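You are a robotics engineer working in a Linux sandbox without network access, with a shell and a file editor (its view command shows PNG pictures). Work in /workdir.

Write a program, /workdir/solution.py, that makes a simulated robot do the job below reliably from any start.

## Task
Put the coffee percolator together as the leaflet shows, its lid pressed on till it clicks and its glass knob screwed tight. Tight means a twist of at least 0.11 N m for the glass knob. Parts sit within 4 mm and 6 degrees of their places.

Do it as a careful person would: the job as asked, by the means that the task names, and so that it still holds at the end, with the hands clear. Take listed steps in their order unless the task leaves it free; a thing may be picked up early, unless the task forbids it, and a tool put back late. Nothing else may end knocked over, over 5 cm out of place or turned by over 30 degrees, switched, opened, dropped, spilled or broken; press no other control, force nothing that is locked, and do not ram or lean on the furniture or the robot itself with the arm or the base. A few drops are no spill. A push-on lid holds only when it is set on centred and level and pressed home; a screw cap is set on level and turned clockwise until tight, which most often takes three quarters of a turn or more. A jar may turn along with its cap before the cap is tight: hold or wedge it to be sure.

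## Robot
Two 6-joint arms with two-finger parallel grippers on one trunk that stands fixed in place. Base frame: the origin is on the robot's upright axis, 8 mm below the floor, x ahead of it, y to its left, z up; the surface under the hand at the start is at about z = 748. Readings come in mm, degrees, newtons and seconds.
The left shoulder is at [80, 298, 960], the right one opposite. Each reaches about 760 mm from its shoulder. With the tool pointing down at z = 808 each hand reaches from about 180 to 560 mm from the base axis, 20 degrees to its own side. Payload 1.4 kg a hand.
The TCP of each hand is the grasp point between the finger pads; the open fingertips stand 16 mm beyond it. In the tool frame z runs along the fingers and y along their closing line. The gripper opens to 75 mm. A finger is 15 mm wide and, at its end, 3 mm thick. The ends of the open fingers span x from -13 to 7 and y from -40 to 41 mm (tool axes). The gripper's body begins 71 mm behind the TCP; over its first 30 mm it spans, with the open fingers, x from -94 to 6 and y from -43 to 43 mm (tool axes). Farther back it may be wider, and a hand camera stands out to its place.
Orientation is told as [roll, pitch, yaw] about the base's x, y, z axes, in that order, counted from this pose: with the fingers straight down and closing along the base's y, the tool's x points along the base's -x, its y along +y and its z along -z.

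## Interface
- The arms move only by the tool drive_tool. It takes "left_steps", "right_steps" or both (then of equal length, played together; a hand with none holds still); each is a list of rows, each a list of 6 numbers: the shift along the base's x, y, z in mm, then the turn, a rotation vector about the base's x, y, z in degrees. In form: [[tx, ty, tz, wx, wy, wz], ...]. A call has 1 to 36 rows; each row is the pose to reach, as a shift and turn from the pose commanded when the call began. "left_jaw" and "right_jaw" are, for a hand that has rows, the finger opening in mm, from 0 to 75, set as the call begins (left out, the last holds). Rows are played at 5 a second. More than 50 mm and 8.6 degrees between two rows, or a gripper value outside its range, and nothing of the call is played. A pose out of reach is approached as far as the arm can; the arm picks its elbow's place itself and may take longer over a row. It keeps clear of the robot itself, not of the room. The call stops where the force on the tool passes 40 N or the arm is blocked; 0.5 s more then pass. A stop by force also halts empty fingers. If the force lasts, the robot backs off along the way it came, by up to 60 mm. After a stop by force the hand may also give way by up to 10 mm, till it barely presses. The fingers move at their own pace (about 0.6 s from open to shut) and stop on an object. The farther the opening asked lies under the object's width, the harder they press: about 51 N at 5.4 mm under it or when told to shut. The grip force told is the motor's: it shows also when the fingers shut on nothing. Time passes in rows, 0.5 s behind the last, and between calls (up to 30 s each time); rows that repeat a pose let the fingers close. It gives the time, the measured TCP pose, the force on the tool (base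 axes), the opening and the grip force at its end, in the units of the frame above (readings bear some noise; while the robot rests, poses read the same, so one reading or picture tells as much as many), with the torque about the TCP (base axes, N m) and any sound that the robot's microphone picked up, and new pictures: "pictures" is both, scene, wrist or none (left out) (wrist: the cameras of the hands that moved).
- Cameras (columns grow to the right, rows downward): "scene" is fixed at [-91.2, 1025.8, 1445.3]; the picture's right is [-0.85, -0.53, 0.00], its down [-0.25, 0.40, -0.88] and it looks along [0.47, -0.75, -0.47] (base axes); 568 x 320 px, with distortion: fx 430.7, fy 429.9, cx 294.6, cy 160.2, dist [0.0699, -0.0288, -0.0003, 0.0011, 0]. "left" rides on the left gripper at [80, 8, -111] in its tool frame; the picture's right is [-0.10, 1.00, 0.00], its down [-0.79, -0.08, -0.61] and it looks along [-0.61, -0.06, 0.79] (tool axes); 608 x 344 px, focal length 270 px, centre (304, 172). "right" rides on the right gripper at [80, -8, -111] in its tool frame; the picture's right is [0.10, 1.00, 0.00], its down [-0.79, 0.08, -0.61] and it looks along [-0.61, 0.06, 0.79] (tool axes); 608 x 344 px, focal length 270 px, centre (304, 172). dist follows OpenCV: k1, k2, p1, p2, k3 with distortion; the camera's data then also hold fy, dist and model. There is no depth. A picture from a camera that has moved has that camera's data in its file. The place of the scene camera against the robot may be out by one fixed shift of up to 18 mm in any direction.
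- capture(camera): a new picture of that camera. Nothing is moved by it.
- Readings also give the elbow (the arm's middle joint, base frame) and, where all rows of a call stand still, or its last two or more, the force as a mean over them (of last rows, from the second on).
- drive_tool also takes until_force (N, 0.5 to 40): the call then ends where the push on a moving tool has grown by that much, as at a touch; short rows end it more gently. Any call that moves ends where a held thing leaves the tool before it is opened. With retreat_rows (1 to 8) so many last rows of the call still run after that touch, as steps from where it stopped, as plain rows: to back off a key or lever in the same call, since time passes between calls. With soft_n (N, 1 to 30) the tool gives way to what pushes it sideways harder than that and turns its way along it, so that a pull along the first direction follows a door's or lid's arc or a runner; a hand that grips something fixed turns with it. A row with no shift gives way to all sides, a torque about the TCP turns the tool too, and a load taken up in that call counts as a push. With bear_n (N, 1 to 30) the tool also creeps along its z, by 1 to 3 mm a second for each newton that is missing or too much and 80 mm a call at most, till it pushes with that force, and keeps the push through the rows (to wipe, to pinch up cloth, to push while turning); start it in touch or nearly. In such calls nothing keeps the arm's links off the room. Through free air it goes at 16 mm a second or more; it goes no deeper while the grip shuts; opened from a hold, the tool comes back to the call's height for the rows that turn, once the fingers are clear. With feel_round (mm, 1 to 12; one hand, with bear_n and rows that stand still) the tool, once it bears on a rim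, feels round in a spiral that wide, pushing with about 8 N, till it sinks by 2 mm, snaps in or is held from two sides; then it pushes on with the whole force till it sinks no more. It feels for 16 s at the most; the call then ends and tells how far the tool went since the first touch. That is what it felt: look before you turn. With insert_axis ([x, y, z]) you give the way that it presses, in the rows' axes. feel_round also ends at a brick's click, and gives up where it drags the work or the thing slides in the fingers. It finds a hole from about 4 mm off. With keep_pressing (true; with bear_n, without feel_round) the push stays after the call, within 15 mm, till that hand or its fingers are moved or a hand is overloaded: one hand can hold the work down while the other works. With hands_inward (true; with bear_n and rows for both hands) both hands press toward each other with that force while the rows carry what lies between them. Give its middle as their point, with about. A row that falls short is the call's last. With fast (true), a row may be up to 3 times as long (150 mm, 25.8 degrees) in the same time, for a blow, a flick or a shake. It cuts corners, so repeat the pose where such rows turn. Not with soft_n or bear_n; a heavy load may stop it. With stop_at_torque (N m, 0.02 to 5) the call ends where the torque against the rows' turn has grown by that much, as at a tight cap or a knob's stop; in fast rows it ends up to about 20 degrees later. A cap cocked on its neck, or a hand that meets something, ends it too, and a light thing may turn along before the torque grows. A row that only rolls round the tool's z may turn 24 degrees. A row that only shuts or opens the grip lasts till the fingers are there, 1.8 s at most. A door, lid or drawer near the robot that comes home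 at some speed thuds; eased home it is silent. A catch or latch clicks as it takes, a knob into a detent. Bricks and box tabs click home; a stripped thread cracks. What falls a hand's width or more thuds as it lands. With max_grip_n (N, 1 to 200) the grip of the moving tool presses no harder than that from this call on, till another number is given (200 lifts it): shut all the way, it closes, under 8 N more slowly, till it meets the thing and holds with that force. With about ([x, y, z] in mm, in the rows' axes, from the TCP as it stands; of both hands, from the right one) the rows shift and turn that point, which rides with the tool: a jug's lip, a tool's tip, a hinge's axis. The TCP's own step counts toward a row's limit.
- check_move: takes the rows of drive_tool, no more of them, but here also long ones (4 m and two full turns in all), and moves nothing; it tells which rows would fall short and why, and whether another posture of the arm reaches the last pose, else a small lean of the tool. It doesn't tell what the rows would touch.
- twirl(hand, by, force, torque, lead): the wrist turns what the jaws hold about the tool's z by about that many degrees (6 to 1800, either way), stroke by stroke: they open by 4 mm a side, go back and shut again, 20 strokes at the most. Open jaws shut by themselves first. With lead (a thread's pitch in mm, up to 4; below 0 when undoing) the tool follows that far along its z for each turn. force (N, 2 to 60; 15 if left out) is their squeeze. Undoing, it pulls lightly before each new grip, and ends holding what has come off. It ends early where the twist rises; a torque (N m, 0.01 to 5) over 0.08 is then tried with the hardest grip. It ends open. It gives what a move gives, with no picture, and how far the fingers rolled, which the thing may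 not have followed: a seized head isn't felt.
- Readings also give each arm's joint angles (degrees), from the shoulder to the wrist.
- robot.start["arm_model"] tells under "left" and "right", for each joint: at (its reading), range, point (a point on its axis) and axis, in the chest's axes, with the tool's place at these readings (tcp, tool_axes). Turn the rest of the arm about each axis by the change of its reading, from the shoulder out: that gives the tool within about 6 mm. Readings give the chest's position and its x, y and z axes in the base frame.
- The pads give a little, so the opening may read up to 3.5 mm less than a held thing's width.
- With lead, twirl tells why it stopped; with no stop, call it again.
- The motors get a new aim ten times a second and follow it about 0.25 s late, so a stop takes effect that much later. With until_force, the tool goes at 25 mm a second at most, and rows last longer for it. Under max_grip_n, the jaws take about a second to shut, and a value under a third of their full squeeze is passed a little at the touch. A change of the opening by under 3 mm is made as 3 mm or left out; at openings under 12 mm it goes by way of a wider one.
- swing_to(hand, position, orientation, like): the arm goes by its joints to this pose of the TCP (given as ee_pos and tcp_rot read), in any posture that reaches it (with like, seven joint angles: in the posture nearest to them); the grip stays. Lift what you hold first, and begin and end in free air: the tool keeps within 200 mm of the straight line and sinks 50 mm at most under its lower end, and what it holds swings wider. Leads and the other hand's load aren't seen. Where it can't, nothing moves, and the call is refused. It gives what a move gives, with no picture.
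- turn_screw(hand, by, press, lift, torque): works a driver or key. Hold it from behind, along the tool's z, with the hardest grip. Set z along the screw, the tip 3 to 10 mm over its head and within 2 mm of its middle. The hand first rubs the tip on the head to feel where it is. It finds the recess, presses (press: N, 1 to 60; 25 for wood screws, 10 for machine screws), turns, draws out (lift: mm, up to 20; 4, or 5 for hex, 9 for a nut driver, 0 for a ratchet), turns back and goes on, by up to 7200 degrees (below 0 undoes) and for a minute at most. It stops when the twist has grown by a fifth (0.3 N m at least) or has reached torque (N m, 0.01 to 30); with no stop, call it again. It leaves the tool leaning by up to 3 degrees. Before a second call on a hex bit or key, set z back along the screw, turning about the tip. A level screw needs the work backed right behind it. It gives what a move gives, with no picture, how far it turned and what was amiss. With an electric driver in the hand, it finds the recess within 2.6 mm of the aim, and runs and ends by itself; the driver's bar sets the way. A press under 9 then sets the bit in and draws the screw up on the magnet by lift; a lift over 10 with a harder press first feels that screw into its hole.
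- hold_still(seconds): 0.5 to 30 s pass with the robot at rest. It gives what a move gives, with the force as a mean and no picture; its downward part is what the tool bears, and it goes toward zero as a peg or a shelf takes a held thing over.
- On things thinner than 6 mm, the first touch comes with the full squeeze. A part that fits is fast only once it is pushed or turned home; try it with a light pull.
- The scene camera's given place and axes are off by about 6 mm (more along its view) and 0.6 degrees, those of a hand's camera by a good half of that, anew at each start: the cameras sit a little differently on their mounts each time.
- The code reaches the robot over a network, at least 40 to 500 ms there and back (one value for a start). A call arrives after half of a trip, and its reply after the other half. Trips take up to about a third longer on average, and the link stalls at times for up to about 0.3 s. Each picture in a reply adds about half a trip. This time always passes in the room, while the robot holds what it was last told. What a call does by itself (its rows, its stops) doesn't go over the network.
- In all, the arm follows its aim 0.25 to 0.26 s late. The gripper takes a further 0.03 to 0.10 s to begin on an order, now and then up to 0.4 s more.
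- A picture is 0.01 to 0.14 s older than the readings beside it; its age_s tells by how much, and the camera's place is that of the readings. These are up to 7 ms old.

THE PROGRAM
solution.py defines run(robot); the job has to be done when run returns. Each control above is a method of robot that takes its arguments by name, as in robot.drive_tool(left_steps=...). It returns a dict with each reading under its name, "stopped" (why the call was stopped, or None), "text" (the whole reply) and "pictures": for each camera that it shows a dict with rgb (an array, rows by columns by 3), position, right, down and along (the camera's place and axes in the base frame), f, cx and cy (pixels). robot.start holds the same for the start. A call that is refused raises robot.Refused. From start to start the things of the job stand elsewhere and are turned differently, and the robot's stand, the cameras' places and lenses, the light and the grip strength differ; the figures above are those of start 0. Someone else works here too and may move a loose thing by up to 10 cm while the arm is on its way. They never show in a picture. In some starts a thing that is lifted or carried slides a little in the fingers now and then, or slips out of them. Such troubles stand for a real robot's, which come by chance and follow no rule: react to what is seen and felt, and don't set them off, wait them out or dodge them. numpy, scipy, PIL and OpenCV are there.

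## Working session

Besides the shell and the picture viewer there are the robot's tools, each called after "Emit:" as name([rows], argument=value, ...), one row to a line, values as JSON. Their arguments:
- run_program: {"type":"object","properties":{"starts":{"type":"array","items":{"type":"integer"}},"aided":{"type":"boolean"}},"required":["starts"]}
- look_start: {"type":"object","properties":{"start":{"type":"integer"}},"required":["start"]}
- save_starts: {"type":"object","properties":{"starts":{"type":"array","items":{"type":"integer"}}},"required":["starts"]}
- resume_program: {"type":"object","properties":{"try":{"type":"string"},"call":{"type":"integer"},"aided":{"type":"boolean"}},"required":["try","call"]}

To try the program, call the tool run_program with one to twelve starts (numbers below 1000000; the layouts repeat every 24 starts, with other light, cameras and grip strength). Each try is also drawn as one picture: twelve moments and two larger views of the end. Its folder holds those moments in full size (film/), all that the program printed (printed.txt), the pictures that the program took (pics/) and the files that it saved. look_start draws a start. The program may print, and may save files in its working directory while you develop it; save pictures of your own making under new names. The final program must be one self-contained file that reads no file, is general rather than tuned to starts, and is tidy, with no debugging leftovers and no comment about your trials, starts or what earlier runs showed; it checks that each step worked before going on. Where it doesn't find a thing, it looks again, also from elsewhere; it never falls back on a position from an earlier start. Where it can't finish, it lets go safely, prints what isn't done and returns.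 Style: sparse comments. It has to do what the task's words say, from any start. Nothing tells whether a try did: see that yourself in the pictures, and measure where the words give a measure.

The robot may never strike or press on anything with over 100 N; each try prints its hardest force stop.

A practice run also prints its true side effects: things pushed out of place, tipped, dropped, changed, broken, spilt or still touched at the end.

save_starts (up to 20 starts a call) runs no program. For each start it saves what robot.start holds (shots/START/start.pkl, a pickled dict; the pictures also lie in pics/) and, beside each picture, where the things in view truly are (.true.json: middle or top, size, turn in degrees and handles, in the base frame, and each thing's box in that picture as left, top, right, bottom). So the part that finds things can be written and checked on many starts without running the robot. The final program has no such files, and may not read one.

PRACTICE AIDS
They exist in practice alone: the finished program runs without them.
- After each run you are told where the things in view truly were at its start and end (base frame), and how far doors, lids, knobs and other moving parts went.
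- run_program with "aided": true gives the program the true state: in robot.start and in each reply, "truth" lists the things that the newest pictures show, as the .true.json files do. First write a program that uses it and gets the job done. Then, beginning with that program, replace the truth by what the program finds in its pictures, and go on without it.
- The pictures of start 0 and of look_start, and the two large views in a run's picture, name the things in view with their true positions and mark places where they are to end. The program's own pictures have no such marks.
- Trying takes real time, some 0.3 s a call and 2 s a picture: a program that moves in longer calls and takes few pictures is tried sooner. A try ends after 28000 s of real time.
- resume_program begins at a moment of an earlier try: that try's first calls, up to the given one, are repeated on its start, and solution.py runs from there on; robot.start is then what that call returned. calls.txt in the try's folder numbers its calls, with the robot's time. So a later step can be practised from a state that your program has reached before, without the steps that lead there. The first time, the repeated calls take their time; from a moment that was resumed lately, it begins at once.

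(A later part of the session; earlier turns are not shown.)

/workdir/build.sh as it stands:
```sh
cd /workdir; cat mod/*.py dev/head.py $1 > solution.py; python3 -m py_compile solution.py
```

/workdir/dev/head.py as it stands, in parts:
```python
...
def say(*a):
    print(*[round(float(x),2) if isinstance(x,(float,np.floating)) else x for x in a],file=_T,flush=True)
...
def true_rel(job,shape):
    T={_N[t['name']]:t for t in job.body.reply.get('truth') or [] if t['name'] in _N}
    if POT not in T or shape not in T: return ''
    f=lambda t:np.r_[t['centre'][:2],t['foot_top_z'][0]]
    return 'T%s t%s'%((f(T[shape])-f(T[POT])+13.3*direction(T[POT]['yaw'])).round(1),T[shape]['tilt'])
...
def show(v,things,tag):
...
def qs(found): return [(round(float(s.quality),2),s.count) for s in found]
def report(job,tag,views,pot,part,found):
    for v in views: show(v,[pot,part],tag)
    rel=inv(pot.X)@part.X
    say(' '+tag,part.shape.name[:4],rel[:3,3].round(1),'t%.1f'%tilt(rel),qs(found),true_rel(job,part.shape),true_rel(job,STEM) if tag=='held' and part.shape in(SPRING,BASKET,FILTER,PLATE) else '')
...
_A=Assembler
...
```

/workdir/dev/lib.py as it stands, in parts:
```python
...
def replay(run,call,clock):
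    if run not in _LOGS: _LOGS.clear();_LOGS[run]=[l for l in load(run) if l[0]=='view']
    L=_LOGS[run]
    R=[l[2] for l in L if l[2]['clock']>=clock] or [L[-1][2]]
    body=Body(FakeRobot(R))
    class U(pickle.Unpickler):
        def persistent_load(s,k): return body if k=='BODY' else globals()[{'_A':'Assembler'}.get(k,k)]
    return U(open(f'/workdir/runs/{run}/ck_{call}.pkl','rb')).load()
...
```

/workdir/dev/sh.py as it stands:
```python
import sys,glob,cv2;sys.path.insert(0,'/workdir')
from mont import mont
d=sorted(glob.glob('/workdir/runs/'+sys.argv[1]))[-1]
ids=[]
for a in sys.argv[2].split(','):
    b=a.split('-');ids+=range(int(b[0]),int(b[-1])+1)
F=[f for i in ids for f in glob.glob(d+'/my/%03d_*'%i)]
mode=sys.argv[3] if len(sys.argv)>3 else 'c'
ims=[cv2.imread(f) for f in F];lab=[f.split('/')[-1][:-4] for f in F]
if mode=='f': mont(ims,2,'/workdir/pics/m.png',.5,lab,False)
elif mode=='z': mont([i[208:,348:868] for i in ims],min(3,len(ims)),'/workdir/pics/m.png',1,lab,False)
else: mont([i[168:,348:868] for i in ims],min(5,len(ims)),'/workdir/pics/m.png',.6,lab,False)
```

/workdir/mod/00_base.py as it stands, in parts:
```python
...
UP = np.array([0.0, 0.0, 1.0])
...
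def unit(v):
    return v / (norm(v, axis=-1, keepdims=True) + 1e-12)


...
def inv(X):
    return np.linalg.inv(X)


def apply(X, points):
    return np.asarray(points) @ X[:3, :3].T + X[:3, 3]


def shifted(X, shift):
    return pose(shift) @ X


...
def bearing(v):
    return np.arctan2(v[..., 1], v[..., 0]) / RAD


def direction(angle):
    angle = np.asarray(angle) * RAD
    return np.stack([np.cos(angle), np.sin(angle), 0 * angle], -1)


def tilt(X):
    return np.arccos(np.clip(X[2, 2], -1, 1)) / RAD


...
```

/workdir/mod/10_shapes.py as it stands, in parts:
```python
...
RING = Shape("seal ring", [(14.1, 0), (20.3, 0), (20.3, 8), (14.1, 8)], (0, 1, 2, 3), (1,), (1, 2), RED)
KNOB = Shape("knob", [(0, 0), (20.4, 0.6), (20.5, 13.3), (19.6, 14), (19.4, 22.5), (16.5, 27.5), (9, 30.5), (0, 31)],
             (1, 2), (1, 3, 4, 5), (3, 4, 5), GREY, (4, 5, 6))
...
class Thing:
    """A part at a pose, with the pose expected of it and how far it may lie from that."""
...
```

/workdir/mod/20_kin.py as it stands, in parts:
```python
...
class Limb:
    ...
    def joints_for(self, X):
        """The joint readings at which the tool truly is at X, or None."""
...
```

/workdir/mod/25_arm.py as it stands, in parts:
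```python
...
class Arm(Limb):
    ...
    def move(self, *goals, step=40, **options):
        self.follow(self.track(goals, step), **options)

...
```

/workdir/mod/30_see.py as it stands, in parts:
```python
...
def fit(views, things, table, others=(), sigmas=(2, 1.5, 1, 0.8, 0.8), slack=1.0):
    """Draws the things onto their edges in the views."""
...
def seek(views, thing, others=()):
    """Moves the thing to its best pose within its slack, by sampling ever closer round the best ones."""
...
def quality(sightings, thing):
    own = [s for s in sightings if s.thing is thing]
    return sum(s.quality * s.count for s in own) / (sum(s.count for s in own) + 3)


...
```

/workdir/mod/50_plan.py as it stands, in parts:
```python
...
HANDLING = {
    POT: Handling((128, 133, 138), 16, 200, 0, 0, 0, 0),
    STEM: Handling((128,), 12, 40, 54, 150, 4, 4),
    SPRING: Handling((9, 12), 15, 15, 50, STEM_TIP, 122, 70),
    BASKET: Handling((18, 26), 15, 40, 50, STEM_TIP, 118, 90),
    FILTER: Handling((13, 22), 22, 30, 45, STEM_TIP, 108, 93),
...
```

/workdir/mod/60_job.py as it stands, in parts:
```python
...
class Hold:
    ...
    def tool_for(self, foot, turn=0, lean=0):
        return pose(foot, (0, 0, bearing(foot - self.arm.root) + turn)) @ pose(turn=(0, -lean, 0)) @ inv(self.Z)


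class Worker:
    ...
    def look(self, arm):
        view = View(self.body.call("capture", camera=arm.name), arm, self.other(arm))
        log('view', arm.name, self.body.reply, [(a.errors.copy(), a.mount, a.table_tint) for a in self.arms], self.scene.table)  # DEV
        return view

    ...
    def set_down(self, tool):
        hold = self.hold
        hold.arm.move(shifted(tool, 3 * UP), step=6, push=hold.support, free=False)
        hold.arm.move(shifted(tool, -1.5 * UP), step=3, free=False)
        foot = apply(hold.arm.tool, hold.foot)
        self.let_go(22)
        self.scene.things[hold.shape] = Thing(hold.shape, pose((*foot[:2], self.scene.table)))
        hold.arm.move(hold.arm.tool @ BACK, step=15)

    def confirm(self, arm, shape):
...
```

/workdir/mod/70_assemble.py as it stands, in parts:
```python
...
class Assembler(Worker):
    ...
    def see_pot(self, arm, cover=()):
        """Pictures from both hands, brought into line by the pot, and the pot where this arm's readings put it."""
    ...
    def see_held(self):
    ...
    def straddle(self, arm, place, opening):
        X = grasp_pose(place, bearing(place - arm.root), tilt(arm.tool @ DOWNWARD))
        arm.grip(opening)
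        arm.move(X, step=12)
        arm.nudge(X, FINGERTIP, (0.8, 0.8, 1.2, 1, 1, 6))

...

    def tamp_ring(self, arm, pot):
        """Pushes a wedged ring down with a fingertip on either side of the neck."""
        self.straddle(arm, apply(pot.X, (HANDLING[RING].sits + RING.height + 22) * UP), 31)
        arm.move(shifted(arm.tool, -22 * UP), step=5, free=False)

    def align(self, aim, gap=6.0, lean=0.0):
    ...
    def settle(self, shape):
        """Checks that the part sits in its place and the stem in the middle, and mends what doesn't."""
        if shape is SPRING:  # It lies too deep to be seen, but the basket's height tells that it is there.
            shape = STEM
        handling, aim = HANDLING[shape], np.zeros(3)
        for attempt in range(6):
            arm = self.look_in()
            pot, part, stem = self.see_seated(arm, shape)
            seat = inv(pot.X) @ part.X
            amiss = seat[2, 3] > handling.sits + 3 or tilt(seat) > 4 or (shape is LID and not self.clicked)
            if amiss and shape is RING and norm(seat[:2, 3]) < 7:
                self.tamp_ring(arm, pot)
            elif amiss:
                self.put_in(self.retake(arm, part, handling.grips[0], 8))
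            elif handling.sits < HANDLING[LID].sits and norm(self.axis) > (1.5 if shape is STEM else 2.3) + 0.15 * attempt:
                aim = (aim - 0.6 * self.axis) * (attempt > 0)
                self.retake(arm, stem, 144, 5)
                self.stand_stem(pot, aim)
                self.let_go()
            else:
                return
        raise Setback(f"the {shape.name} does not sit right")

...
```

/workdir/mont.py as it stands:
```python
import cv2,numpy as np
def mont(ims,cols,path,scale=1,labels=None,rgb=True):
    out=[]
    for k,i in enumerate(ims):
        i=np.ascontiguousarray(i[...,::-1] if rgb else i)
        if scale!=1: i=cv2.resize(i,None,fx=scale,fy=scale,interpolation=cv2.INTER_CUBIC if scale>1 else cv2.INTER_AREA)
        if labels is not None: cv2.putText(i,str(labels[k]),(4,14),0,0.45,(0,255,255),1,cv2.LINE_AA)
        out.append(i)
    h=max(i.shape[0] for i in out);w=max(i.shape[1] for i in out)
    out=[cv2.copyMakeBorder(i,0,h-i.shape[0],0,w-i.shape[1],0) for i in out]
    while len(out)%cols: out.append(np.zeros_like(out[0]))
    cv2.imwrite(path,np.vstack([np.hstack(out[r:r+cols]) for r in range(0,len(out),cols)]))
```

```bash
cd /workdir && ./L 039_start4 | grep -B7 -A8 SETBACK | cut -c1-150; rm -rf mod_039; cp -r mod mod_039
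```

```text
#96#97 held knob [0.2 1.4 187.2] t0.8 [(.84,204 .74,108 .78,310 .68,55)] T[-1.3 2. 187. ] t1 
#98#99 held knob [0.5 -0.3 185.7] t1.0 [(.85,199 .75,107 .79,308 .72,56)] T[-0.3 0. 185. ] t1 
#100#101 held knob [0.3 -0.2 177.2] t1.1 [(.86,214 .82,110 .83,247 .8,50)] T[-1.3 0. 178. ] t0 
 twist 30 6 [0.0,0.05,0.08] [-4.5,-5.6,3.9]
#102#103 seat knob [0.1 1.5 176.2] t0.3 [(.83,174 .76,46)] T[-1.3 0. 177. ] t0 
 twist 45 6 [0.18,-0.03,0.08] [-0.5,-1.2,2.9]
 twist 30 6 [0.08,0.14,0.07] [-3.7,-6.2,4.2]
SETBACK a pose is out of reach
table 750.36 handle 204 ([459.0,55.0,825.0],[750.0,900.0],yaw,-158.0,tilt,0)
== ck 521 knob 946.3
#104#105 seat knob [1.2 -0.1 176.4] t0.3 [(.78,140 .76,77)] T[-1.3 0. 177. ] t0 
 grip 39.1 21.2
#106#107 held knob [0.4 0. 176. ] t1.7 [(.84,185 .81,116 .81,246 .87,39)] T[-0.3 0. 177. ] t0 
 twist 45 6 [0.06,0.07,0.05] [-6.4,1.0,4.5]
#108#109 seat knob [1.4 0.2 175. ] t0.4 [(.8,188 .71,29)] T[-0.3 0. 176. ] t0 
 twist 45 6 [-0.09,-0.13,0.05] [-1.3,-1.2,2.4]
```

```bash
cd /workdir && python3 - <<'E'
from dev.ed import sub
sub('70','''            foot, now = apply(arm.tool, hold.foot), turns[0]
''','''            foot = apply(arm.tool, hold.foot)
            turns = [turn for turn in turns if turn < 20 or arm.joints_for(hold.tool_for(foot, turn)) is not None]
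            now = turns[0]
''')
E
sh build.sh
```

```text
(no output)
```

Emit:
run_program(starts=[12,59,6,7,17,18,19,23], aided=true)

```text
start 12: the program ran to its end; ended at 1000 s after 589 calls; force stops 0; side effects: none; picture: runs/040_start12/film.png
truly, at the start (base frame, mm): percolator pot middle [521.0, -94.0, 820.0], turned -94.0 degrees; pump stem middle [650.0, -156.0, 824.0], turned -143.0 degrees; stem spring middle [382.0, -129.0, 755.0], turned 154.0 degrees; coffee basket middle [570.0, 77.0, 765.0], turned 173.0 degrees; mesh filter middle [392.0, 159.0, 762.0], turned -141.0 degrees; spreader plate middle [574.0, -345.0, 752.0], turned 140.0 degrees; seal ring middle [384.0, -10.0, 749.0], turned 90.0 degrees; percolator lid middle [406.0, -370.0, 764.0], turned -99.0 degrees; glass knob middle [374.0, -194.0, 761.0], turned -71.0 degrees; cover thumb nut middle [449.0, 309.0, 751.0], turned -96.0 degrees; cover thumb nut middle [457.0, 383.0, 751.0], turned -96.0 degrees
truly, at the end (base frame, mm): percolator pot middle [519.0, -93.0, 820.0], turned -96.0 degrees; seal ring middle [520.0, -81.0, 911.0], turned 84.0 degrees; percolator lid middle [521.0, -80.0, 906.0], turned -66.0 degrees; glass knob middle [521.0, -80.0, 931.0], turned -71.0 degrees; cover thumb nut middle [449.0, 309.0, 751.0], turned -96.0 degrees; cover thumb nut middle [457.0, 383.0, 751.0], turned -96.0 degrees; rubber grommet middle [378.0, -607.0, 752.0], turned -96.0 degrees; spares holder middle [483.0, 582.0, 754.0], turned -96.0 degrees; large burner cap middle [464.0, -605.0, 749.0], turned -96.0 degrees; rubber grommet middle [373.0, -659.0, 752.0], turned -96.0 degrees; panel cover middle [618.0, 236.0, 777.0], turned -6.0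 degrees; fuse panel middle [636.0, 455.0, 796.0], turned -96.0 degrees
Setback: the seal ring does not sit right
Setback: the seal ring does not sit right
The percolator is assembled.

start 59: the program ran to its end; ended at 1263 s after 850 calls; force stops 1, the hardest at 40 N; side effects: none; picture: runs/040_start59/film.png
truly, at the start (base frame, mm): percolator pot middle [641.0, -52.0, 820.0], turned 171.0 degrees; pump stem middle [451.0, -34.0, 824.0], turned 65.0 degrees; stem spring middle [751.0, 122.0, 755.0], turned 68.0 degrees; coffee basket middle [581.0, 98.0, 765.0], turned -108.0 degrees; mesh filter middle [427.0, 157.0, 762.0], turned 27.0 degrees; spreader plate middle [716.0, -212.0, 752.0], turned 127.0 degrees; seal ring middle [571.0, -241.0, 749.0], turned -107.0 degrees; percolator lid middle [425.0, -230.0, 764.0], turned 88.0 degrees; glass knob middle [438.0, -123.0, 761.0], turned 77.0 degrees; cover thumb nut middle [422.0, 343.0, 751.0], turned -88.0 degrees; cover thumb nut middle [419.0, 418.0, 751.0], turned -88.0 degrees; panel cover middle [599.0, 294.0, 777.0], turned 2.0 degrees
truly, at the end (base frame, mm): percolator pot middle [542.0, -81.0, 820.0], turned 138.0 degrees; seal ring middle [552.0, -90.0, 911.0], turned -115.0 degrees; percolator lid middle [552.0, -90.0, 906.0], turned 88.0 degrees; glass knob middle [552.0, -90.0, 931.0], turned 56.0 degrees; rubber grommet middle [478.0, -575.0, 752.0], turned -88.0 degrees; panel cover middle [599.0, 294.0, 777.0], turned 2.0 degrees; fuse panel middle [586.0, 513.0, 796.0], turned -88.0 degrees; rubber grommet middle [479.0, -626.0, 752.0], turned -88.0 degrees; large burner cap middle [562.0, -561.0, 749.0], turned -88.0 degrees
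Setback: stopped in row 2 (left hand): the force on the tool passed its limit at 40 N (the readings are from after the stop); the commanded pose is now the measured one
Setback: the filter is not where it was
Setback: the seal ring does not sit right
The percolator is assembled.

start 6: the program ran to its end; ended at 858 s after 518 calls; force stops 0; side effects: none; picture: runs/040_start6/film.png
truly, at the start (base frame, mm): percolator pot middle [573.0, -56.0, 822.0], turned -19.0 degrees; pump stem middle [678.0, 258.0, 826.0], turned -94.0 degrees; stem spring middle [421.0, 62.0, 757.0], turned -62.0 degrees; coffee basket middle [517.0, 212.0, 767.0], turned -161.0 degrees; mesh filter middle [378.0, 289.0, 764.0], turned 158.0 degrees; seal ring middle [548.0, 88.0, 751.0], turned 54.0 degrees; percolator lid middle [388.0, -205.0, 766.0], turned 4.0 degrees; glass knob middle [316.0, 11.0, 763.0], turned -161.0 degrees; cover thumb nut middle [383.0, 517.0, 753.0], turned -90.0 degrees; cover thumb nut middle [382.0, 442.0, 753.0], turned -90.0 degrees; spares holder middle [389.0, 717.0, 757.0], turned -90.0 degrees; panel cover middle [557.0, 386.0, 779.0], turned 0.0 degrees; fuse panel middle [553.0, 606.0, 798.0], turned -90.0 degrees
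truly, at the end (base frame, mm): percolator pot middle [434.0, -86.0, 822.0], turned -21.0 degrees; seal ring middle [422.0, -81.0, 913.0], turned 19.0 degrees; percolator lid middle [422.0, -81.0, 908.0], turned 19.0 degrees; glass knob middle [422.0, -81.0, 933.0], turned 175.0 degrees; rubber grommet middle [400.0, -476.0, 754.0], turned -90.0 degrees; rubber grommet middle [400.0, -528.0, 754.0], turned -90.0 degrees; large burner cap middle [485.0, -466.0, 751.0], turned -90.0 degrees; panel cover middle [557.0, 386.0, 779.0], turned 0.0 degrees; burner thumb nut middle [400.0, -585.0, 753.0], turned -90.0 degrees; large flame ring middle [480.0, -555.0, 752.0], turned -90.0 degrees; large burner head middle [479.0, -643.0, 758.0], turned -90.0 degrees; drip bowl middle [611.0, -462.0, 753.0], turned -90.0 degrees; fuse panel middle [553.0, 606.0, 798.0], turned -90.0 degrees
Setback: the basket has slipped
Setback: stopped in row 6 (left hand): the held thing left the tool; the commanded pose is now the measured one
The percolator is assembled.

start 7: the program ran to its end; ended at 678 s after 441 calls; force stops 0; side effects: none; picture: runs/040_start7/film.png
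truly, at the start (base frame, mm): percolator pot middle [559.0, 49.0, 821.0], turned 4.0 degrees; pump stem middle [628.0, 299.0, 824.0], turned -54.0 degrees; stem spring middle [349.0, 106.0, 756.0], turned -129.0 degrees; coffee basket middle [505.0, 238.0, 766.0], turned 117.0 degrees; mesh filter middle [357.0, 322.0, 762.0], turned 77.0 degrees; spreader plate middle [638.0, -91.0, 753.0], turned -84.0 degrees; seal ring middle [298.0, 199.0, 750.0], turned -98.0 degrees; percolator lid middle [483.0, -127.0, 765.0], turned 117.0 degrees; glass knob middle [391.0, 41.0, 761.0], turned 84.0 degrees; rubber grommet middle [444.0, -420.0, 752.0], turned -87.0 degrees; large burner cap middle [528.0, -404.0, 750.0], turned -87.0 degrees; rubber grommet middle [447.0, -472.0, 752.0], turned -87.0 degrees; burner thumb nut middle [450.0, -529.0, 752.0], turned -87.0 degrees; large flame ring middle [528.0, -493.0, 750.0], turned -87.0 degrees; drip bowl middle [652.0, -392.0, 752.0], turned -87.0 degrees; large burner head middle [533.0, -581.0, 757.0], turned -87.0 degrees
truly, at the end (base frame, mm): percolator pot middle [519.0, 83.0, 821.0], turned -21.0 degrees; seal ring middle [507.0, 87.0, 912.0], turned -54.0 degrees; percolator lid middle [507.0, 87.0, 907.0], turned 127.0 degrees; glass knob middle [507.0, 87.0, 931.0], turned 96.0 degrees; rubber grommet middle [444.0, -420.0, 752.0], turned -87.0 degrees; rubber grommet middle [447.0, -472.0, 752.0], turned -87.0 degrees; burner thumb nut middle [450.0, -529.0, 752.0], turned -87.0 degrees; large burner cap middle [528.0, -404.0, 750.0], turned -87.0 degrees; panel cover middle [544.0, 451.0, 777.0], turned 3.0 degrees; large flame ring middle [528.0, -493.0, 750.0], turned -87.0 degrees; large burner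 head middle [533.0, -581.0, 757.0], turned -87.0 degrees
The percolator is assembled.

start 17: the program ran to its end; ended at 759 s after 502 calls; force stops 0; side effects: none; picture: runs/040_start17/film.png
truly, at the start (base frame, mm): percolator pot middle [521.0, -120.0, 808.0], turned -5.0 degrees; pump stem middle [691.0, -115.0, 812.0], turned 159.0 degrees; stem spring middle [501.0, -275.0, 743.0], turned -12.0 degrees; coffee basket middle [664.0, 63.0, 754.0], turned -52.0 degrees; mesh filter middle [464.0, 145.0, 750.0], turned 157.0 degrees; spreader plate middle [680.0, -276.0, 740.0], turned 174.0 degrees; seal ring middle [364.0, -104.0, 737.0], turned 95.0 degrees; percolator lid middle [398.0, -269.0, 752.0], turned 1.0 degrees; glass knob middle [542.0, -222.0, 749.0], turned 117.0 degrees; rubber grommet middle [396.0, -559.0, 740.0], turned -95.0 degrees; cover thumb nut middle [446.0, 358.0, 739.0], turned -95.0 degrees; large burner cap middle [481.0, -555.0, 737.0], turned -95.0 degrees
truly, at the end (base frame, mm): percolator pot middle [452.0, 15.0, 808.0], turned -12.0 degrees; seal ring middle [439.0, 17.0, 900.0], turned 111.0 degrees; percolator lid middle [439.0, 17.0, 895.0], turned 21.0 degrees; glass knob middle [439.0, 17.0, 919.0], turned 131.0 degrees; cover thumb nut middle [446.0, 358.0, 739.0], turned -95.0 degrees; cover thumb nut middle [452.0, 433.0, 739.0], turned -95.0 degrees; rubber grommet middle [396.0, -559.0, 740.0], turned -95.0 degrees; rubber grommet middle [391.0, -611.0, 740.0], turned -95.0 degrees; large burner cap middle [481.0, -555.0, 737.0], turned -95.0 degrees; panel cover middle [616.0, 289.0, 765.0], turned -5.0 degrees; burner thumb nut middle [387.0, -668.0, 739.0], turned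 -95.0 degrees; spares holder middle [474.0, 632.0, 743.0], turned -95.0 degrees; large flame ring middle [469.0, -643.0, 738.0], turned -95.0 degrees
Setback: the seal ring is not where it was
Setback: the seal ring has slipped
The percolator is assembled.

start 18: the program ran to its end; ended at 821 s after 475 calls; force stops 0; side effects: none; picture: runs/040_start18/film.png
truly, at the start (base frame, mm): percolator pot middle [432.0, 30.0, 816.0], turned -73.0 degrees; pump stem middle [627.0, -61.0, 819.0], turned -131.0 degrees; stem spring middle [465.0, 177.0, 751.0], turned 170.0 degrees; coffee basket middle [676.0, 119.0, 761.0], turned -134.0 degrees; mesh filter middle [556.0, 184.0, 758.0], turned -126.0 degrees; spreader plate middle [513.0, -251.0, 748.0], turned 110.0 degrees; seal ring middle [598.0, -164.0, 745.0], turned -64.0 degrees; percolator lid middle [363.0, -173.0, 760.0], turned -121.0 degrees; glass knob middle [314.0, -67.0, 757.0], turned -125.0 degrees; pan support middle [239.0, -595.0, 773.0], turned -129.0 degrees; large burner cap middle [232.0, -405.0, 745.0], turned -129.0 degrees; drip bowl middle [332.0, -479.0, 747.0], turned -129.0 degrees; large flame ring middle [172.0, -471.0, 745.0], turned -129.0 degrees; rubber grommet middle [158.0, -360.0, 747.0], turned -129.0 degrees
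truly, at the end (base frame, mm): percolator pot middle [428.0, 31.0, 816.0], turned -78.0 degrees; seal ring middle [425.0, 44.0, 907.0], turned -48.0 degrees; percolator lid middle [426.0, 43.0, 902.0], turned -107.0 degrees; glass knob middle [426.0, 43.0, 927.0], turned -147.0 degrees; large burner cap middle [232.0, -405.0, 745.0], turned -129.0 degrees; rubber grommet middle [158.0, -360.0, 747.0], turned -129.0 degrees; drip bowl middle [332.0, -479.0, 747.0], turned -129.0 degrees; large flame ring middle [172.0, -471.0, 745.0], turned -129.0 degrees; pan support middle [239.0, -595.0, 773.0], turned -129.0 degrees
Setback: the basket is not where it was
The percolator is assembled.

start 19: the program ran to its end; ended at 834 s after 531 calls; force stops 0; side effects: none; picture: runs/040_start19/film.png
truly, at the start (base frame, mm): percolator pot middle [587.0, -112.0, 816.0], turned 180.0 degrees; pump stem middle [677.0, 120.0, 819.0], turned 8.0 degrees; stem spring middle [420.0, -110.0, 751.0], turned 2.0 degrees; coffee basket middle [560.0, 24.0, 761.0], turned -91.0 degrees; mesh filter middle [418.0, 164.0, 757.0], turned -100.0 degrees; spreader plate middle [656.0, -300.0, 748.0], turned 130.0 degrees; seal ring middle [355.0, -274.0, 745.0], turned 36.0 degrees; percolator lid middle [467.0, -273.0, 760.0], turned 163.0 degrees; glass knob middle [417.0, -38.0, 756.0], turned 105.0 degrees; cover thumb nut middle [456.0, 429.0, 747.0], turned -96.0 degrees; cover thumb nut middle [448.0, 354.0, 747.0], turned -96.0 degrees; spares holder middle [483.0, 627.0, 750.0], turned -96.0 degrees; panel cover middle [617.0, 281.0, 772.0], turned -6.0 degrees; fuse panel middle [635.0, 500.0, 792.0], turned -96.0 degrees
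truly, at the end (base frame, mm): percolator pot middle [509.0, -124.0, 816.0], turned -135.0 degrees; seal ring middle [518.0, -115.0, 907.0], turned 35.0 degrees; percolator lid middle [518.0, -115.0, 902.0], turned -176.0 degrees; glass knob middle [518.0, -115.0, 926.0], turned 86.0 degrees; cover thumb nut middle [448.0, 354.0, 747.0], turned -96.0 degrees; cover thumb nut middle [456.0, 429.0, 747.0], turned -96.0 degrees; rubber grommet middle [375.0, -562.0, 747.0], turned -96.0 degrees; rubber grommet middle [369.0, -614.0, 747.0], turned -96.0 degrees; large burner cap middle [461.0, -560.0, 745.0], turned -96.0 degrees; panel cover middle [617.0, 281.0, 772.0], turned -6.0 degrees; burner thumb nut middle [363.0, -670.0, 747.0], turned -96.0 degrees; spares holder middle [483.0, 627.0, 750.0], turned -96.0 degrees; large flame ring middle [446.0, -648.0, 745.0], turned -96.0 degrees
Setback: stopped in row 5 (right hand): the held thing left the tool; the commanded pose is now the measured one
The percolator is assembled.

start 23: the program ran to its end; ended at 809 s after 581 calls; force stops 0; side effects: none; picture: runs/040_start23/film.png
truly, at the start (base frame, mm): percolator pot middle [517.0, -96.0, 819.0], turned 170.0 degrees; pump stem middle [649.0, 38.0, 823.0], turned 11.0 degrees; stem spring middle [672.0, -246.0, 754.0], turned -12.0 degrees; coffee basket middle [529.0, 78.0, 765.0], turned 67.0 degrees; mesh filter middle [386.0, 163.0, 761.0], turned 26.0 degrees; spreader plate middle [554.0, -238.0, 751.0], turned 14.0 degrees; seal ring middle [379.0, 7.0, 748.0], turned 45.0 degrees; percolator lid middle [377.0, -277.0, 763.0], turned 67.0 degrees; glass knob middle [369.0, -121.0, 760.0], turned -32.0 degrees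; cover thumb nut middle [456.0, 337.0, 750.0], turned -96.0 degrees
truly, at the end (base frame, mm): percolator pot middle [515.0, -90.0, 819.0], turned 159.0 degrees; seal ring middle [526.0, -94.0, 911.0], turned 42.0 degrees; percolator lid middle [527.0, -94.0, 906.0], turned 72.0 degrees; glass knob middle [527.0, -94.0, 930.0], turned -57.0 degrees; cover thumb nut middle [456.0, 337.0, 750.0], turned -96.0 degrees; cover thumb nut middle [463.0, 411.0, 750.0], turned -96.0 degrees; rubber grommet middle [387.0, -580.0, 751.0], turned -96.0 degrees; rubber grommet middle [381.0, -631.0, 751.0], turned -96.0 degrees; large burner cap middle [472.0, -577.0, 748.0], turned -96.0 degrees; panel cover middle [624.0, 264.0, 776.0], turned -6.0 degrees; spares holder middle [489.0, 610.0, 754.0], turned -96.0 degrees; burner thumb nut middle [376.0, -688.0, 750.0], turned -96.0 degrees; large flame ring middle [458.0, -665.0, 749.0], turned -96.0 degrees
Setback: the seal ring does not sit right
The percolator is assembled.
```

```bash
cd /workdir && ls runs | tail -9; rm -rf mod_040; cp -r mod mod_040; ./L 040_start23 | sed -n '/ck .* seal ring/,/ck .* knob/p' | cut -c1-130 | head -60
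```

```text
039_start4
040_start12
040_start17
040_start18
040_start19
040_start23
040_start59
040_start6
040_start7
== ck 279 seal ring 359.9
seal ring right cost 1.52 pitch 27.0 h 2 t 359.9
#80 pick [(.82,179)] [2.99 -0.24 0.98] [27.08 5.54 -50.11]
#81 pick [(.84,179 .8,243)] [3.61 -0.04 0.65] [1.15 -0.15 0.41]
 grip 36.3 1.0
== ck 290 over pot 383.2
#82#83 held seal [3. -1.7 210.4] t0.3 [(.85,197 .56,190 .8,335 .67,66)] T[1.9 -1.7 211. ] t1 
#84#85 held seal [0.1 -0.4 184.1] t0.5 [(.81,190 .55,191 .82,290 .73,67)] T[-1.1 0.3 185. ] t1 
== ck 306 settle 398.7
#86#87 seat seal [-1.6 0.3 165.6] t0.3 [(.39,159 .45,66)] T[-1.1 0.3 165. ] t23 
#88#89 seat seal [-0.3 -0.5 173. ] t23.5 [(.76,188 .72,86)] T[-1.1 0.3 165. ] t23 
#90#91 seat seal [-1.1 0.7 165.9] t0.1 [(.44,150 .49,67)] T[-1.1 0.3 165. ] t21 
#92#93 seat seal [0.3 -0.2 172.2] t21.0 [(.81,180 .61,85)] T[-1.1 0.3 165. ] t21 
#94#95 seat seal [-1.6 -0.8 165.6] t0.7 [(.41,156 .6,64)] T[-1.1 -0.7 161. ] t22 
#96#97 seat seal [0.5 0.1 171.4] t20.9 [(.82,182 .55,83)] T[-1.1 -0.7 161. ] t22 
#98#99 seat seal [-1.4 -0.7 165.2] t0.2 [(.4,156 .49,65)] T[-1.1 -0.7 161. ] t20 
#100#101 seat seal [0.3 0.3 171. ] t18.5 [(.85,182 .57,82)] T[-1.1 -0.7 161. ] t20 
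#102#103 seat seal [-1.3 -0.3 165.4] t0.4 [(.44,158 .53,65)] T[-1.1 -0.7 161. ] t19 
#104#105 seat seal [0.5 0.4 170.5] t17.8 [(.85,182 .61,81)] T[-1.1 -0.7 161. ] t19 
#106#107 seat seal [-1.4 -0.7 165.4] t0.1 [(.4,155 .56,64)] T[-1.1 -0.7 161. ] t19 
#108#109 seat seal [0.4 0.2 170.5] t17.5 [(.84,180 .65,81)] T[-1.1 -0.7 161. ] t19 
SETBACK the seal ring does not sit right
table 746.3 handle 171 ([517.0,-96.0,819.0],[744.0,894.0],yaw,170.0,tilt,0)
== ck 401 seal ring 530.8
== ck 401 settle 530.8
#110#111 seat seal [-0. 0. 163.8] t0.5 [(.42,155 .56,64)] T[-0.1 -0.7 161. ] t18 
#112#113 seat seal [1.7 0.9 168.7] t17.5 [(.78,176 .65,74)] T[-0.1 -0.7 161. ] t18 
#114#115 seat seal [-0.2 0.2 163.7] t0.7 [(.38,147 .54,65)] T[-0.1 -0.7 161. ] t16 
#116#117 seat seal [1.4 0.7 168.3] t16.0 [(.79,176 .74,72)] T[-0.1 -0.7 161. ] t16 
#118#119 seat seal [1. 0.6 161.5] t0.8 [(.64,88 .72,45)] T[0.9 0.3 163. ] t0 
== ck 423 knob 565.4
```

```bash
cd /workdir && for r in runs/038* runs/039* runs/040*; do n=$(basename $r); echo $n $(./L $n | grep "seat seal" | sed 's/.*T\[//' | awk '{print $(NF-1) $NF}' | uniq -c | awk '{printf "%s×%s ",$2,$1}') ; done; ./L 040_start59 | grep -B5 "!stopped" | cut -c1-150
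```

```text
038_start10 ]t0×5
038_start11 ]t180×1
038_start12
038_start14 ]t0×1
038_start3 ]t0×8
038_start4
038_start59
038_start69 ]t0×2
039_start4 ]t0×1
040_start12 ]t30×2 ]t27×2 ]t22×4 ]t18×6 ]t17×6 ]t16×4 ]t15×2 ]t0×1
040_start17 ]t0×5
040_start18 ]t0×1
040_start19 ]t0×1
040_start23 ]t23×2 ]t21×2 ]t22×2 ]t20×2 ]t19×4 ]t18×2 ]t16×2 ]t0×1
040_start59 ]t36×2 ]t34×4 ]t32×2 ]t29×2 ]t15×2 ]t0×5
040_start6 ]t0×1
040_start7 ]t0×1
rearrange? spring 1212.18 49.17
spring left cost 49.17 pitch 56.25 h 9 t 151.7
 lying 0.23 0.24 162.71 ([751.0,122.0,755.0],[745.0,765.0],yaw,68.0,tilt,0)
#14 pick [(.73,52)] [1.67 1.97 5.32] [48.07 -11.27 -19.83]
#15 pick [(.54,74)] [0.71 2.34 5.25] [-8.41 3.72 -8.41]
 !stopped 103 stopped in row 2 (left hand): the force on the tool passed its limit at 40 N (the readings are from after the stop); the commanded pose 
```

```bash
cd /workdir && python3 dev/sh.py 040_start23 84,88,108,85,89,109 z; for n in 040_start12 040_start59; do ./L $n | sed -n '/ck .* seal ring/,/ck .* knob/p' | grep -v "t0\.[0-9] .*seat" | cut -c1-130 | head -12; done
```

```text
== ck 244 seal ring 391.7
seal ring right cost 0.35 pitch 27.0 h 2 t 391.7
#74 pick [(.89,178)] [0.98 0.71 1.59] [20.11 16.62 -47.35]
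#75 pick [(.89,178 .88,233)] [1.14 1.29 1.51] [0.13 0.49 0.87]
 grip 35.6 1.3
== ck 256 over pot 419.4
#76#77 held seal [2.7 -0.3 212. ] t0.2 [(.84,200 .55,183 .78,297 .66,59)] T[2.1 0.7 212. ] t1 
#78#79 held seal [0.4 -1.2 183.2] t0.6 [(.82,214 .54,180 .81,258 .75,51)] T[-0.9 -0.3 183. ] t1 
#80#81 held seal [0.7 0.8 185. ] t0.7 [(.84,186 .57,181 .83,261 .69,55)] T[-0.9 1.7 185. ] t2 
#82#83 held seal [0.7 0.7 185. ] t0.7 [(.84,186 .57,181 .82,261 .69,54)] T[-0.9 1.7 185. ] t2 
== ck 273 settle 437.1
#84#85 seat seal [-0.7 1.5 162.4] t0.9 [(.44,127 .41,67)] T[-0.9 1.7 159. ] t30 
== ck 473 seal ring 725.4
seal ring right cost 1.84 pitch 33.0 h 2 t 725.4
#95 pick [(.81,177)] [2.42 -1.71 1.58] [31.04 1.25 -45.9 ]
#96 pick [(.81,177 .84,235)] [2.6 -1.95 1.69] [0.13 -0.17 0.98]
 grip 36.8 1.2
== ck 481 over pot 740.8
#97#98 held seal [-3.6 3. 207.2] t1.1 [(.79,218 .49,183 .73,295 .71,56)] T[-4.2 3.2 207. ] t0 
#99#100 held seal [0.8 -2.2 184.1] t0.8 [(.79,186 .45,183 .76,261 .76,48)] T[-0.2 -1.8 184. ] t1 
#101#102 held seal [0.6 -0.2 184.2] t1.4 [(.8,191 .53,182 .76,256 .76,50)] T[-0.2 0.2 184. ] t2 
== ck 502 settle 761.6
#103#104 seat seal [-2.1 1. 162.7] t0.9 [(.35,130 .42,66)] T[-3.2 1.2 159. ] t36 
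#105#106 seat seal [-0.3 0.7 172.9] t34.7 [(.79,191 .85,84)] T[-3.2 1.2 159. ] t36 
```

View /workdir/pics/m.png

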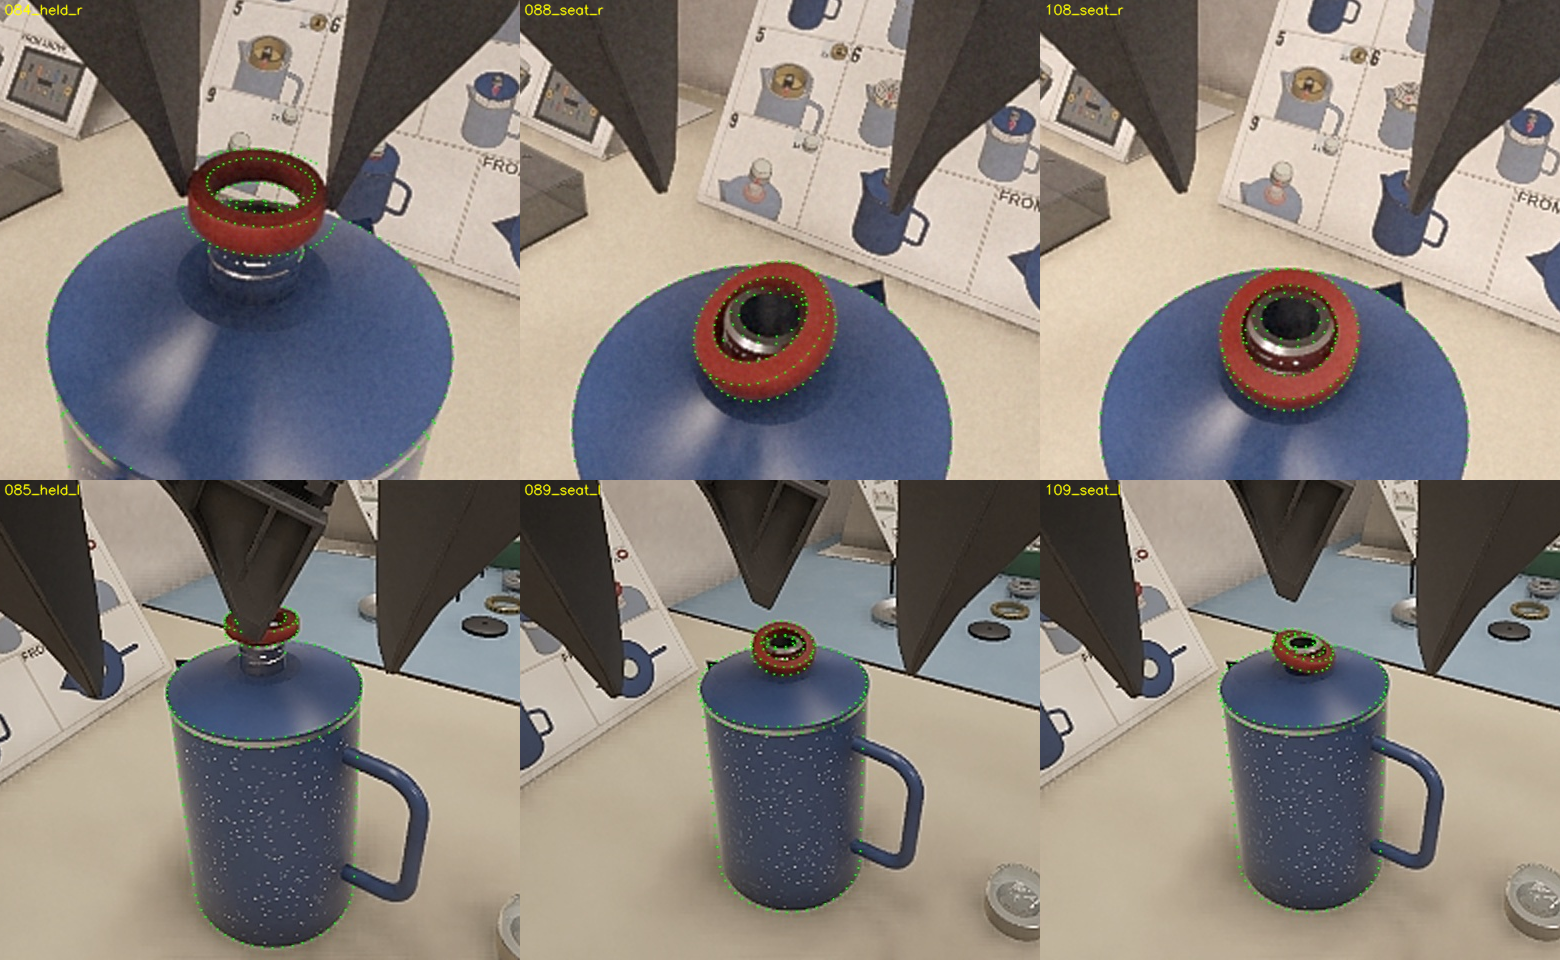

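```bash
cd /workdir && ./L 038_start3 | grep "seat seal" | cut -c1-110; for n in 040_start17 038_start11 040_start6; do echo $n; ./L $n | grep -B6 "has slipped" | cut -c1-140; done
```

```text
#101#102 seat seal [-0. -0.3 162.1] t0.4 [(.61,82 .46,47)] T[0.6 0.1 162. ] t0 
#103#104 seat seal [-0.2 -0.3 161.9] t4.1 [(.56,93 .55,54)] T[0.6 0.1 162. ] t0 
#105#106 seat seal [-0. -0.7 163.5] t4.4 [(.61,119 .51,59)] T[0.6 0.1 162. ] t0 
#107#108 seat seal [0.4 3.3 179.5] t11.5 [(.3,213 .28,102)] T[0.6 0.1 162. ] t0 
#109#110 seat seal [0. -2.1 209.8] t6.3 [(.16,245 .12,57)] T[0.6 0.1 162. ] t0 
#111#112 seat seal [-0.2 -0.4 162.1] t0.6 [(.62,81 .51,47)] T[0.6 0.1 162. ] t0 
#113#114 seat seal [-0.3 -0.4 162.6] t1.6 [(.61,109 .61,54)] T[0.6 0.1 162. ] t0 
#115#116 seat seal [-0.3 -0.5 162.8] t1.6 [(.82,121 .5,69)] T[0.6 0.1 162. ] t0 
040_start17
seal ring right cost 0.0 pitch 24.0 h 2 t 424.9
#80 pick [(.82,182)] [1.53 1.24 0.36] [22.77 9.2 -48.89]
#81 pick [(.83,182 .77,243)] [2.73 1.62 -0.63] [1.42 0.58 -0.21]
 grip 34.1 2.0
== ck 307 over pot 447.3
#82#83 held seal [-1.8 -2.9 208.5] t0.6 [(.82,169 .21,225 .78,294 .27,66)] T[-82.7 -199.9 0. ] t0 
SETBACK the seal ring has slipped
038_start11
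#87 pick [(.71,185)] [2.22 -0.87 0.74] [22.6 0.12 -50.05]
#88 pick [(.71,185 .7,251)] [2.44 -0.72 0.75] [-0.82 -0.24 0.34]
 grip 36.8 1.5
 ! 371 heard: thud
== ck 372 over pot 664.0
#89#90 held seal [-3.9 -1.4 212.1] t0.1 [(.84,177 .17,213 .77,335 .21,63)] T[26.3 -173.9 0. ] t180 
SETBACK the seal ring has slipped
040_start6
basket left cost 1.0 pitch 30.0 h 18 t 233.5
#24 pick [(.63,460)] [0.9 1.8 1.74] [26.61 -1.42 -48.07]
#25 pick [(.63,460 .66,426)] [0.74 1.43 1.64] [-0.07 -0.78 0.58]
 grip 13.4 36.6
== ck 147 over pot 259.3
#26#27 held bask [-2.1 -2.6 188.7] t3.3 [(.8,114 .33,355 .61,343 .32,224)] T[-2. -2.8 174. ] t0 T[1. 1.2 4. ] t0
SETBACK the basket has slipped
```

```bash
cd /workdir && python3 - <<'E'
from dev.ed import sub
sub('70','''    def tamp_ring(self, arm, pot):
        """Pushes a wedged ring down with a fingertip on either side of the neck."""
        self.straddle(arm, apply(pot.X, (HANDLING[RING].sits + RING.height + 22) * UP), 31)
        arm.move(shifted(arm.tool, -22 * UP), step=5, free=False)
''','''    def tamp_ring(self, arm, pot, ring):
        """Pushes a wedged ring down with the fingertips, as near to its high side as the neck allows."""
        out = direction(bearing(pot.foot - arm.root))
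        ahead = max(-out @ unit(ring.X[:3, 2] * (1, 1, 0)), -0.5)
        place = apply(pot.X, (HANDLING[RING].sits + RING.height + 24) * UP) + 18.5 * ahead * out
        self.straddle(arm, place, 34 * np.sqrt(1 - ahead ** 2))
        arm.move(shifted(arm.tool, -25 * UP), step=5, free=False)
        say(' tamp', ahead); [show(self.look(a), [], 'tamp') for a in self.arms]  # DEV
''')
sub('70','self.tamp_ring(arm, pot)','self.tamp_ring(arm, pot, part)')
sub('70','tilt(seat) > 4 or','tilt(seat) > (7 if shape is RING else 4) or')
sub('70','''        hold = self.hold
        held = Thing(hold.shape, hold.arm.tool @ hold.Z, hold.slack, False, hold.height + 4)
        held.expected = hold.arm.tool @ hold.as_taken
        views, pot = self.see_pot(hold.arm, [held])
        seek(views, held, [pot])
        found = fit(views, [pot, held], 0)
        report(self, 'held', views, pot, held, found)  # DEV
''','''        """The pot and the held part, which may have slid in the fingers."""
        hold = self.hold
        held = Thing(hold.shape, hold.arm.tool @ hold.Z, hold.slack, False, hold.height + 4)
        slid = replace(held, slack=np.multiply(hold.slack, (2, 1, 4, 1, 3, 1)))
        held.expected = hold.arm.tool @ hold.as_taken
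        views, pot = self.see_pot(hold.arm, [held])
        seek(views, held, [pot])
        found = fit(views, [pot, held], 0)
        if quality(found, held) < 0.5:
            seek(views, slid, [pot])
            if quality(fit(views, [pot, slid], 0), slid) > quality(found, held) + 0.12:
                held, hold.as_taken = slid, inv(views[0].tool) @ slid.X
            found = fit(views, [pot, held], 0)
        report(self, 'held', views, pot, held, found)  # DEV
''')
E
sh build.sh
cat > dev/a.py <<'E'
from dev.lib import *
for run,call in (('040_start6',147),('040_start17',307),('038_start11',372),('038_start12',257)):
    c=[c for c in cks(run) if c[0]==call][0];job=replay(run,call,c[2])
    try: pot,h=job.see_held();print((inv(pot.X)@h.X)[:3,3],tilt(inv(pot.X)@h.X))
    except Setback as e: print(e)
    print(qs(LAST[-1]),true_rel(job.body.reply,job.hold.shape))
E
python3 -m dev.a; echo /workdir/runs/040_start23/ck_306.pkl > resume.txt
cat > dev/stop.py <<'E'
_fp=_A.fit_part
def _stop(self,shape):
    if shape is KNOB: raise SystemExit
    _fp(self,shape)
_A.fit_part=_stop
_r2=run
def run(robot):
    try: _r2(robot)
    except SystemExit: pass
E
sh build.sh dev/stop.py;  echo /workdir/runs/040_start23/ck_401.pkl > resume.txt
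```

```text
[ -1.88  -3.24 173.81] 0.8190853462370994
[(0.85, 103), (0.75, 420), (0.66, 315), (0.75, 253)] (array([ -1.99,  -2.77, 174.  ]), 0)
the seal ring has slipped
[(0.82, 168), (0.21, 225), (0.78, 294), (0.27, 65)] (array([ -82.73, -199.93,    0.  ]), 0)Traceback (most recent call last):
  File "<frozen runpy>", line 203, in _run_module_as_main
  File "<frozen runpy>", line 88, in _run_code
  File "/workdir/dev/a.py", line 4, in <module>
    try: pot,h=job.see_held();print((inv(pot.X)@h.X)[:3,3],tilt(inv(pot.X)@h.X))
               ~~~~~~~~~~~~^^
  File "/workdir/mod/70_assemble.py", line 46, in see_held
    held = Thing(hold.shape, hold.arm.tool @ hold.Z, hold.slack, False, hold.height + 4)
                                                     ^^^^^^^^^^
AttributeError: 'Hold' object has no attribute 'slack'
```

Emit:
resume_program(try="040_start23", call=401, aided=true)

```text
start 23: the program ran to its end; ended at 558 s after 22 calls; force stops 0; side effects: none; picture: runs/041_start23/film.png
truly, at the start (base frame, mm): percolator pot middle [517.0, -96.0, 819.0], turned 170.0 degrees; pump stem middle [649.0, 38.0, 823.0], turned 11.0 degrees; stem spring middle [672.0, -246.0, 754.0], turned -12.0 degrees; coffee basket middle [529.0, 78.0, 765.0], turned 67.0 degrees; mesh filter middle [386.0, 163.0, 761.0], turned 26.0 degrees; spreader plate middle [554.0, -238.0, 751.0], turned 14.0 degrees; seal ring middle [379.0, 7.0, 748.0], turned 45.0 degrees; percolator lid middle [377.0, -277.0, 763.0], turned 67.0 degrees; glass knob middle [369.0, -121.0, 760.0], turned -32.0 degrees; cover thumb nut middle [456.0, 337.0, 750.0], turned -96.0 degrees
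truly, at the end (base frame, mm): percolator pot middle [517.0, -96.0, 819.0], turned 170.0 degrees; seal ring middle [531.0, -99.0, 911.0], turned 57.0 degrees; percolator lid middle [530.0, -99.0, 906.0], turned 87.0 degrees; glass knob middle [369.0, -121.0, 760.0], turned -32.0 degrees; panel cover middle [624.0, 264.0, 776.0], turned -6.0 degrees; cover thumb nut middle [456.0, 337.0, 750.0], turned -96.0 degrees; leaflet middle [882.0, -92.0, 877.0], turned -91.0 degrees; cover thumb nut middle [463.0, 411.0, 750.0], turned -96.0 degrees
```

```bash
cd /workdir && ./L 041_start23 | cut -c1-110; echo /workdir/runs/040_start59/ck_502.pkl > resume.txt
```

```text
== ck 402 seal ring 531.9
== ck 402 settle 531.9
#1#2 seat seal [-0. 0.3 163.8] t0.5 [(.41,150 .58,64)] T[-0.1 -0.7 161. ] t18 
#3#4 seat seal [1.7 0.9 168.6] t17.5 [(.73,171 .74,72)] T[-0.1 -0.7 161. ] t18 
 tamp 1.0
#5#6#7#8 seat seal [1.7 0.2 161.2] t0.6 [(.62,86 .77,43)] T[0.9 -0.7 163. ] t0 
== ck 423 knob 558.3
```

Emit:
resume_program(try="040_start59", call=502, aided=true)

```text
start 59: the program ran to its end; ended at 834 s after 61 calls; force stops 1, the hardest at 40 N; side effects: none; picture: runs/042_start59/film.png
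truly, at the start (base frame, mm): percolator pot middle [641.0, -52.0, 820.0], turned 171.0 degrees; pump stem middle [451.0, -34.0, 824.0], turned 65.0 degrees; stem spring middle [751.0, 122.0, 755.0], turned 68.0 degrees; coffee basket middle [581.0, 98.0, 765.0], turned -108.0 degrees; mesh filter middle [427.0, 157.0, 762.0], turned 27.0 degrees; spreader plate middle [716.0, -212.0, 752.0], turned 127.0 degrees; seal ring middle [571.0, -241.0, 749.0], turned -107.0 degrees; percolator lid middle [425.0, -230.0, 764.0], turned 88.0 degrees; glass knob middle [438.0, -123.0, 761.0], turned 77.0 degrees; cover thumb nut middle [422.0, 343.0, 751.0], turned -88.0 degrees; cover thumb nut middle [419.0, 418.0, 751.0], turned -88.0 degrees; panel cover middle [599.0, 294.0, 777.0], turned 2.0 degrees
truly, at the end (base frame, mm): percolator pot middle [555.0, -83.0, 820.0], turned 146.0 degrees; seal ring middle [566.0, -91.0, 911.0], turned -80.0 degrees; percolator lid middle [566.0, -90.0, 906.0], turned 99.0 degrees; glass knob middle [438.0, -123.0, 761.0], turned 77.0 degrees; panel cover middle [599.0, 294.0, 777.0], turned 2.0 degrees; leaflet middle [897.0, 32.0, 878.0], turned -91.0 degrees
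```

```bash
cd /workdir && ./L 042_start59 | cut -c1-110; python3 dev/sh.py 037_start16 3-4 z; ./L 037_start16 | head -14
```

```text
== ck 503 seal ring 762.7
== ck 503 settle 762.7
#1#2 seat seal [-2. 1.2 163.1] t0.6 [(.41,130 .36,66)] T[-3.2 1.2 159. ] t36 
#3#4 seat seal [-0.4 0.6 172.9] t34.8 [(.76,191 .79,84)] T[-3.2 1.2 159. ] t36 
 tamp 0.79
#5#6#7#8 seat seal [-0.6 2.7 162.6] t0.5 [(.34,129 .41,67)] T[-3. 2.4 158. ] t34 
#9#10 seat seal [-0.3 0.5 172.2] t30.6 [(.4,187 .77,84)] T[-3. 2.4 158. ] t34 
#11#12 seat seal [-0.3 0.6 172.8] t33.8 [(.83,186 .79,87)] T[-3. 2.4 158. ] t34 
 tamp 0.53
#13#14#15#16 seat seal [-1. 1.9 165. ] t0.5 [(.35,136 .43,66)] T[-2. 1.4 160. ] t28 
#17#18 seat seal [0.4 0.6 172.6] t27.6 [(.82,185 .75,89)] T[-2. 1.4 160. ] t28 
 tamp 0.43
#19#20#21#22 seat seal [-0. 1.3 164.8] t0.5 [(.37,131 .51,66)] T[-1. 1.4 162. ] t21 
#23#24 seat seal [0.5 -0.2 170.3] t20.2 [(.58,176 .72,86)] T[-1. 1.4 162. ] t21 
 tamp -0.01
#25#26#27#28 seat seal [0.5 -0.9 161.4] t0.9 [(.57,93 .62,47)] T[-0. -0.6 162. ] t0 
#29#30 seat seal [0.7 -0.9 161.6] t2.4 [(.58,96 .62,47)] T[-0. -0.6 162. ] t0 
#31#32 seat seal [1.8 -0.9 165.1] t12.9 [(.43,128 .46,61)] T[-0. -0.6 162. ] t0 
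#33#34 seat seal [-0.5 -2.7 186. ] t19.4 [(.25,206 .17,95)] T[-0. -0.6 162. ] t0 
#35#36 seat seal [-1.4 -1. 207.5] t10.0 [(.24,236 .16,52)] T[-0. -0.6 162. ] t0 
== ck 563 knob 834.0
== ck 227 plate 436.2
rearrange? lid 206.79 0.32
plate right cost 127.69 pitch 54.0 h 3 t 436.2
#1 pick [(.82,247)] [1.24 1.08 4.14] [43.9 21.85 -26.99]
#2 pick [(.81,247 .78,259)] [1.54 0.6 4.09] [-0.07 0.06 0.1 ]
#3[1.3,-0.2,3.7] [746.27 -161.8 751.9 ] ([784.0,-154.0,757.0],[750.0,764.0],yaw,110.0,tilt,0)
#4[1.8,1.1,3.3] [689.96 -171.69 748.47] ([784.0,-154.0,757.0],[750.0,764.0],yaw,110.0,tilt,0)
#5 confirm [(.2,260)] [-11.31 5.53 -3.46] ([784.0,-154.0,757.0],[750.0,764.0],yaw,110.0,tilt,0)
SETBACK the plate did not end up where it was put
table 748.25 handle 180 ([482.0,-19.0,825.0],[750.0,900.0],yaw,180.0,tilt,0)
== ck 267 plate 513.1
rearrange? lid 206.02 0.34
plate right cost 126.64 pitch 54.0 h 3 t 513.1
#6 pick [(.81,252)] [1.38 -0.59 3.77] [41.17 20.24 -26.57]
```

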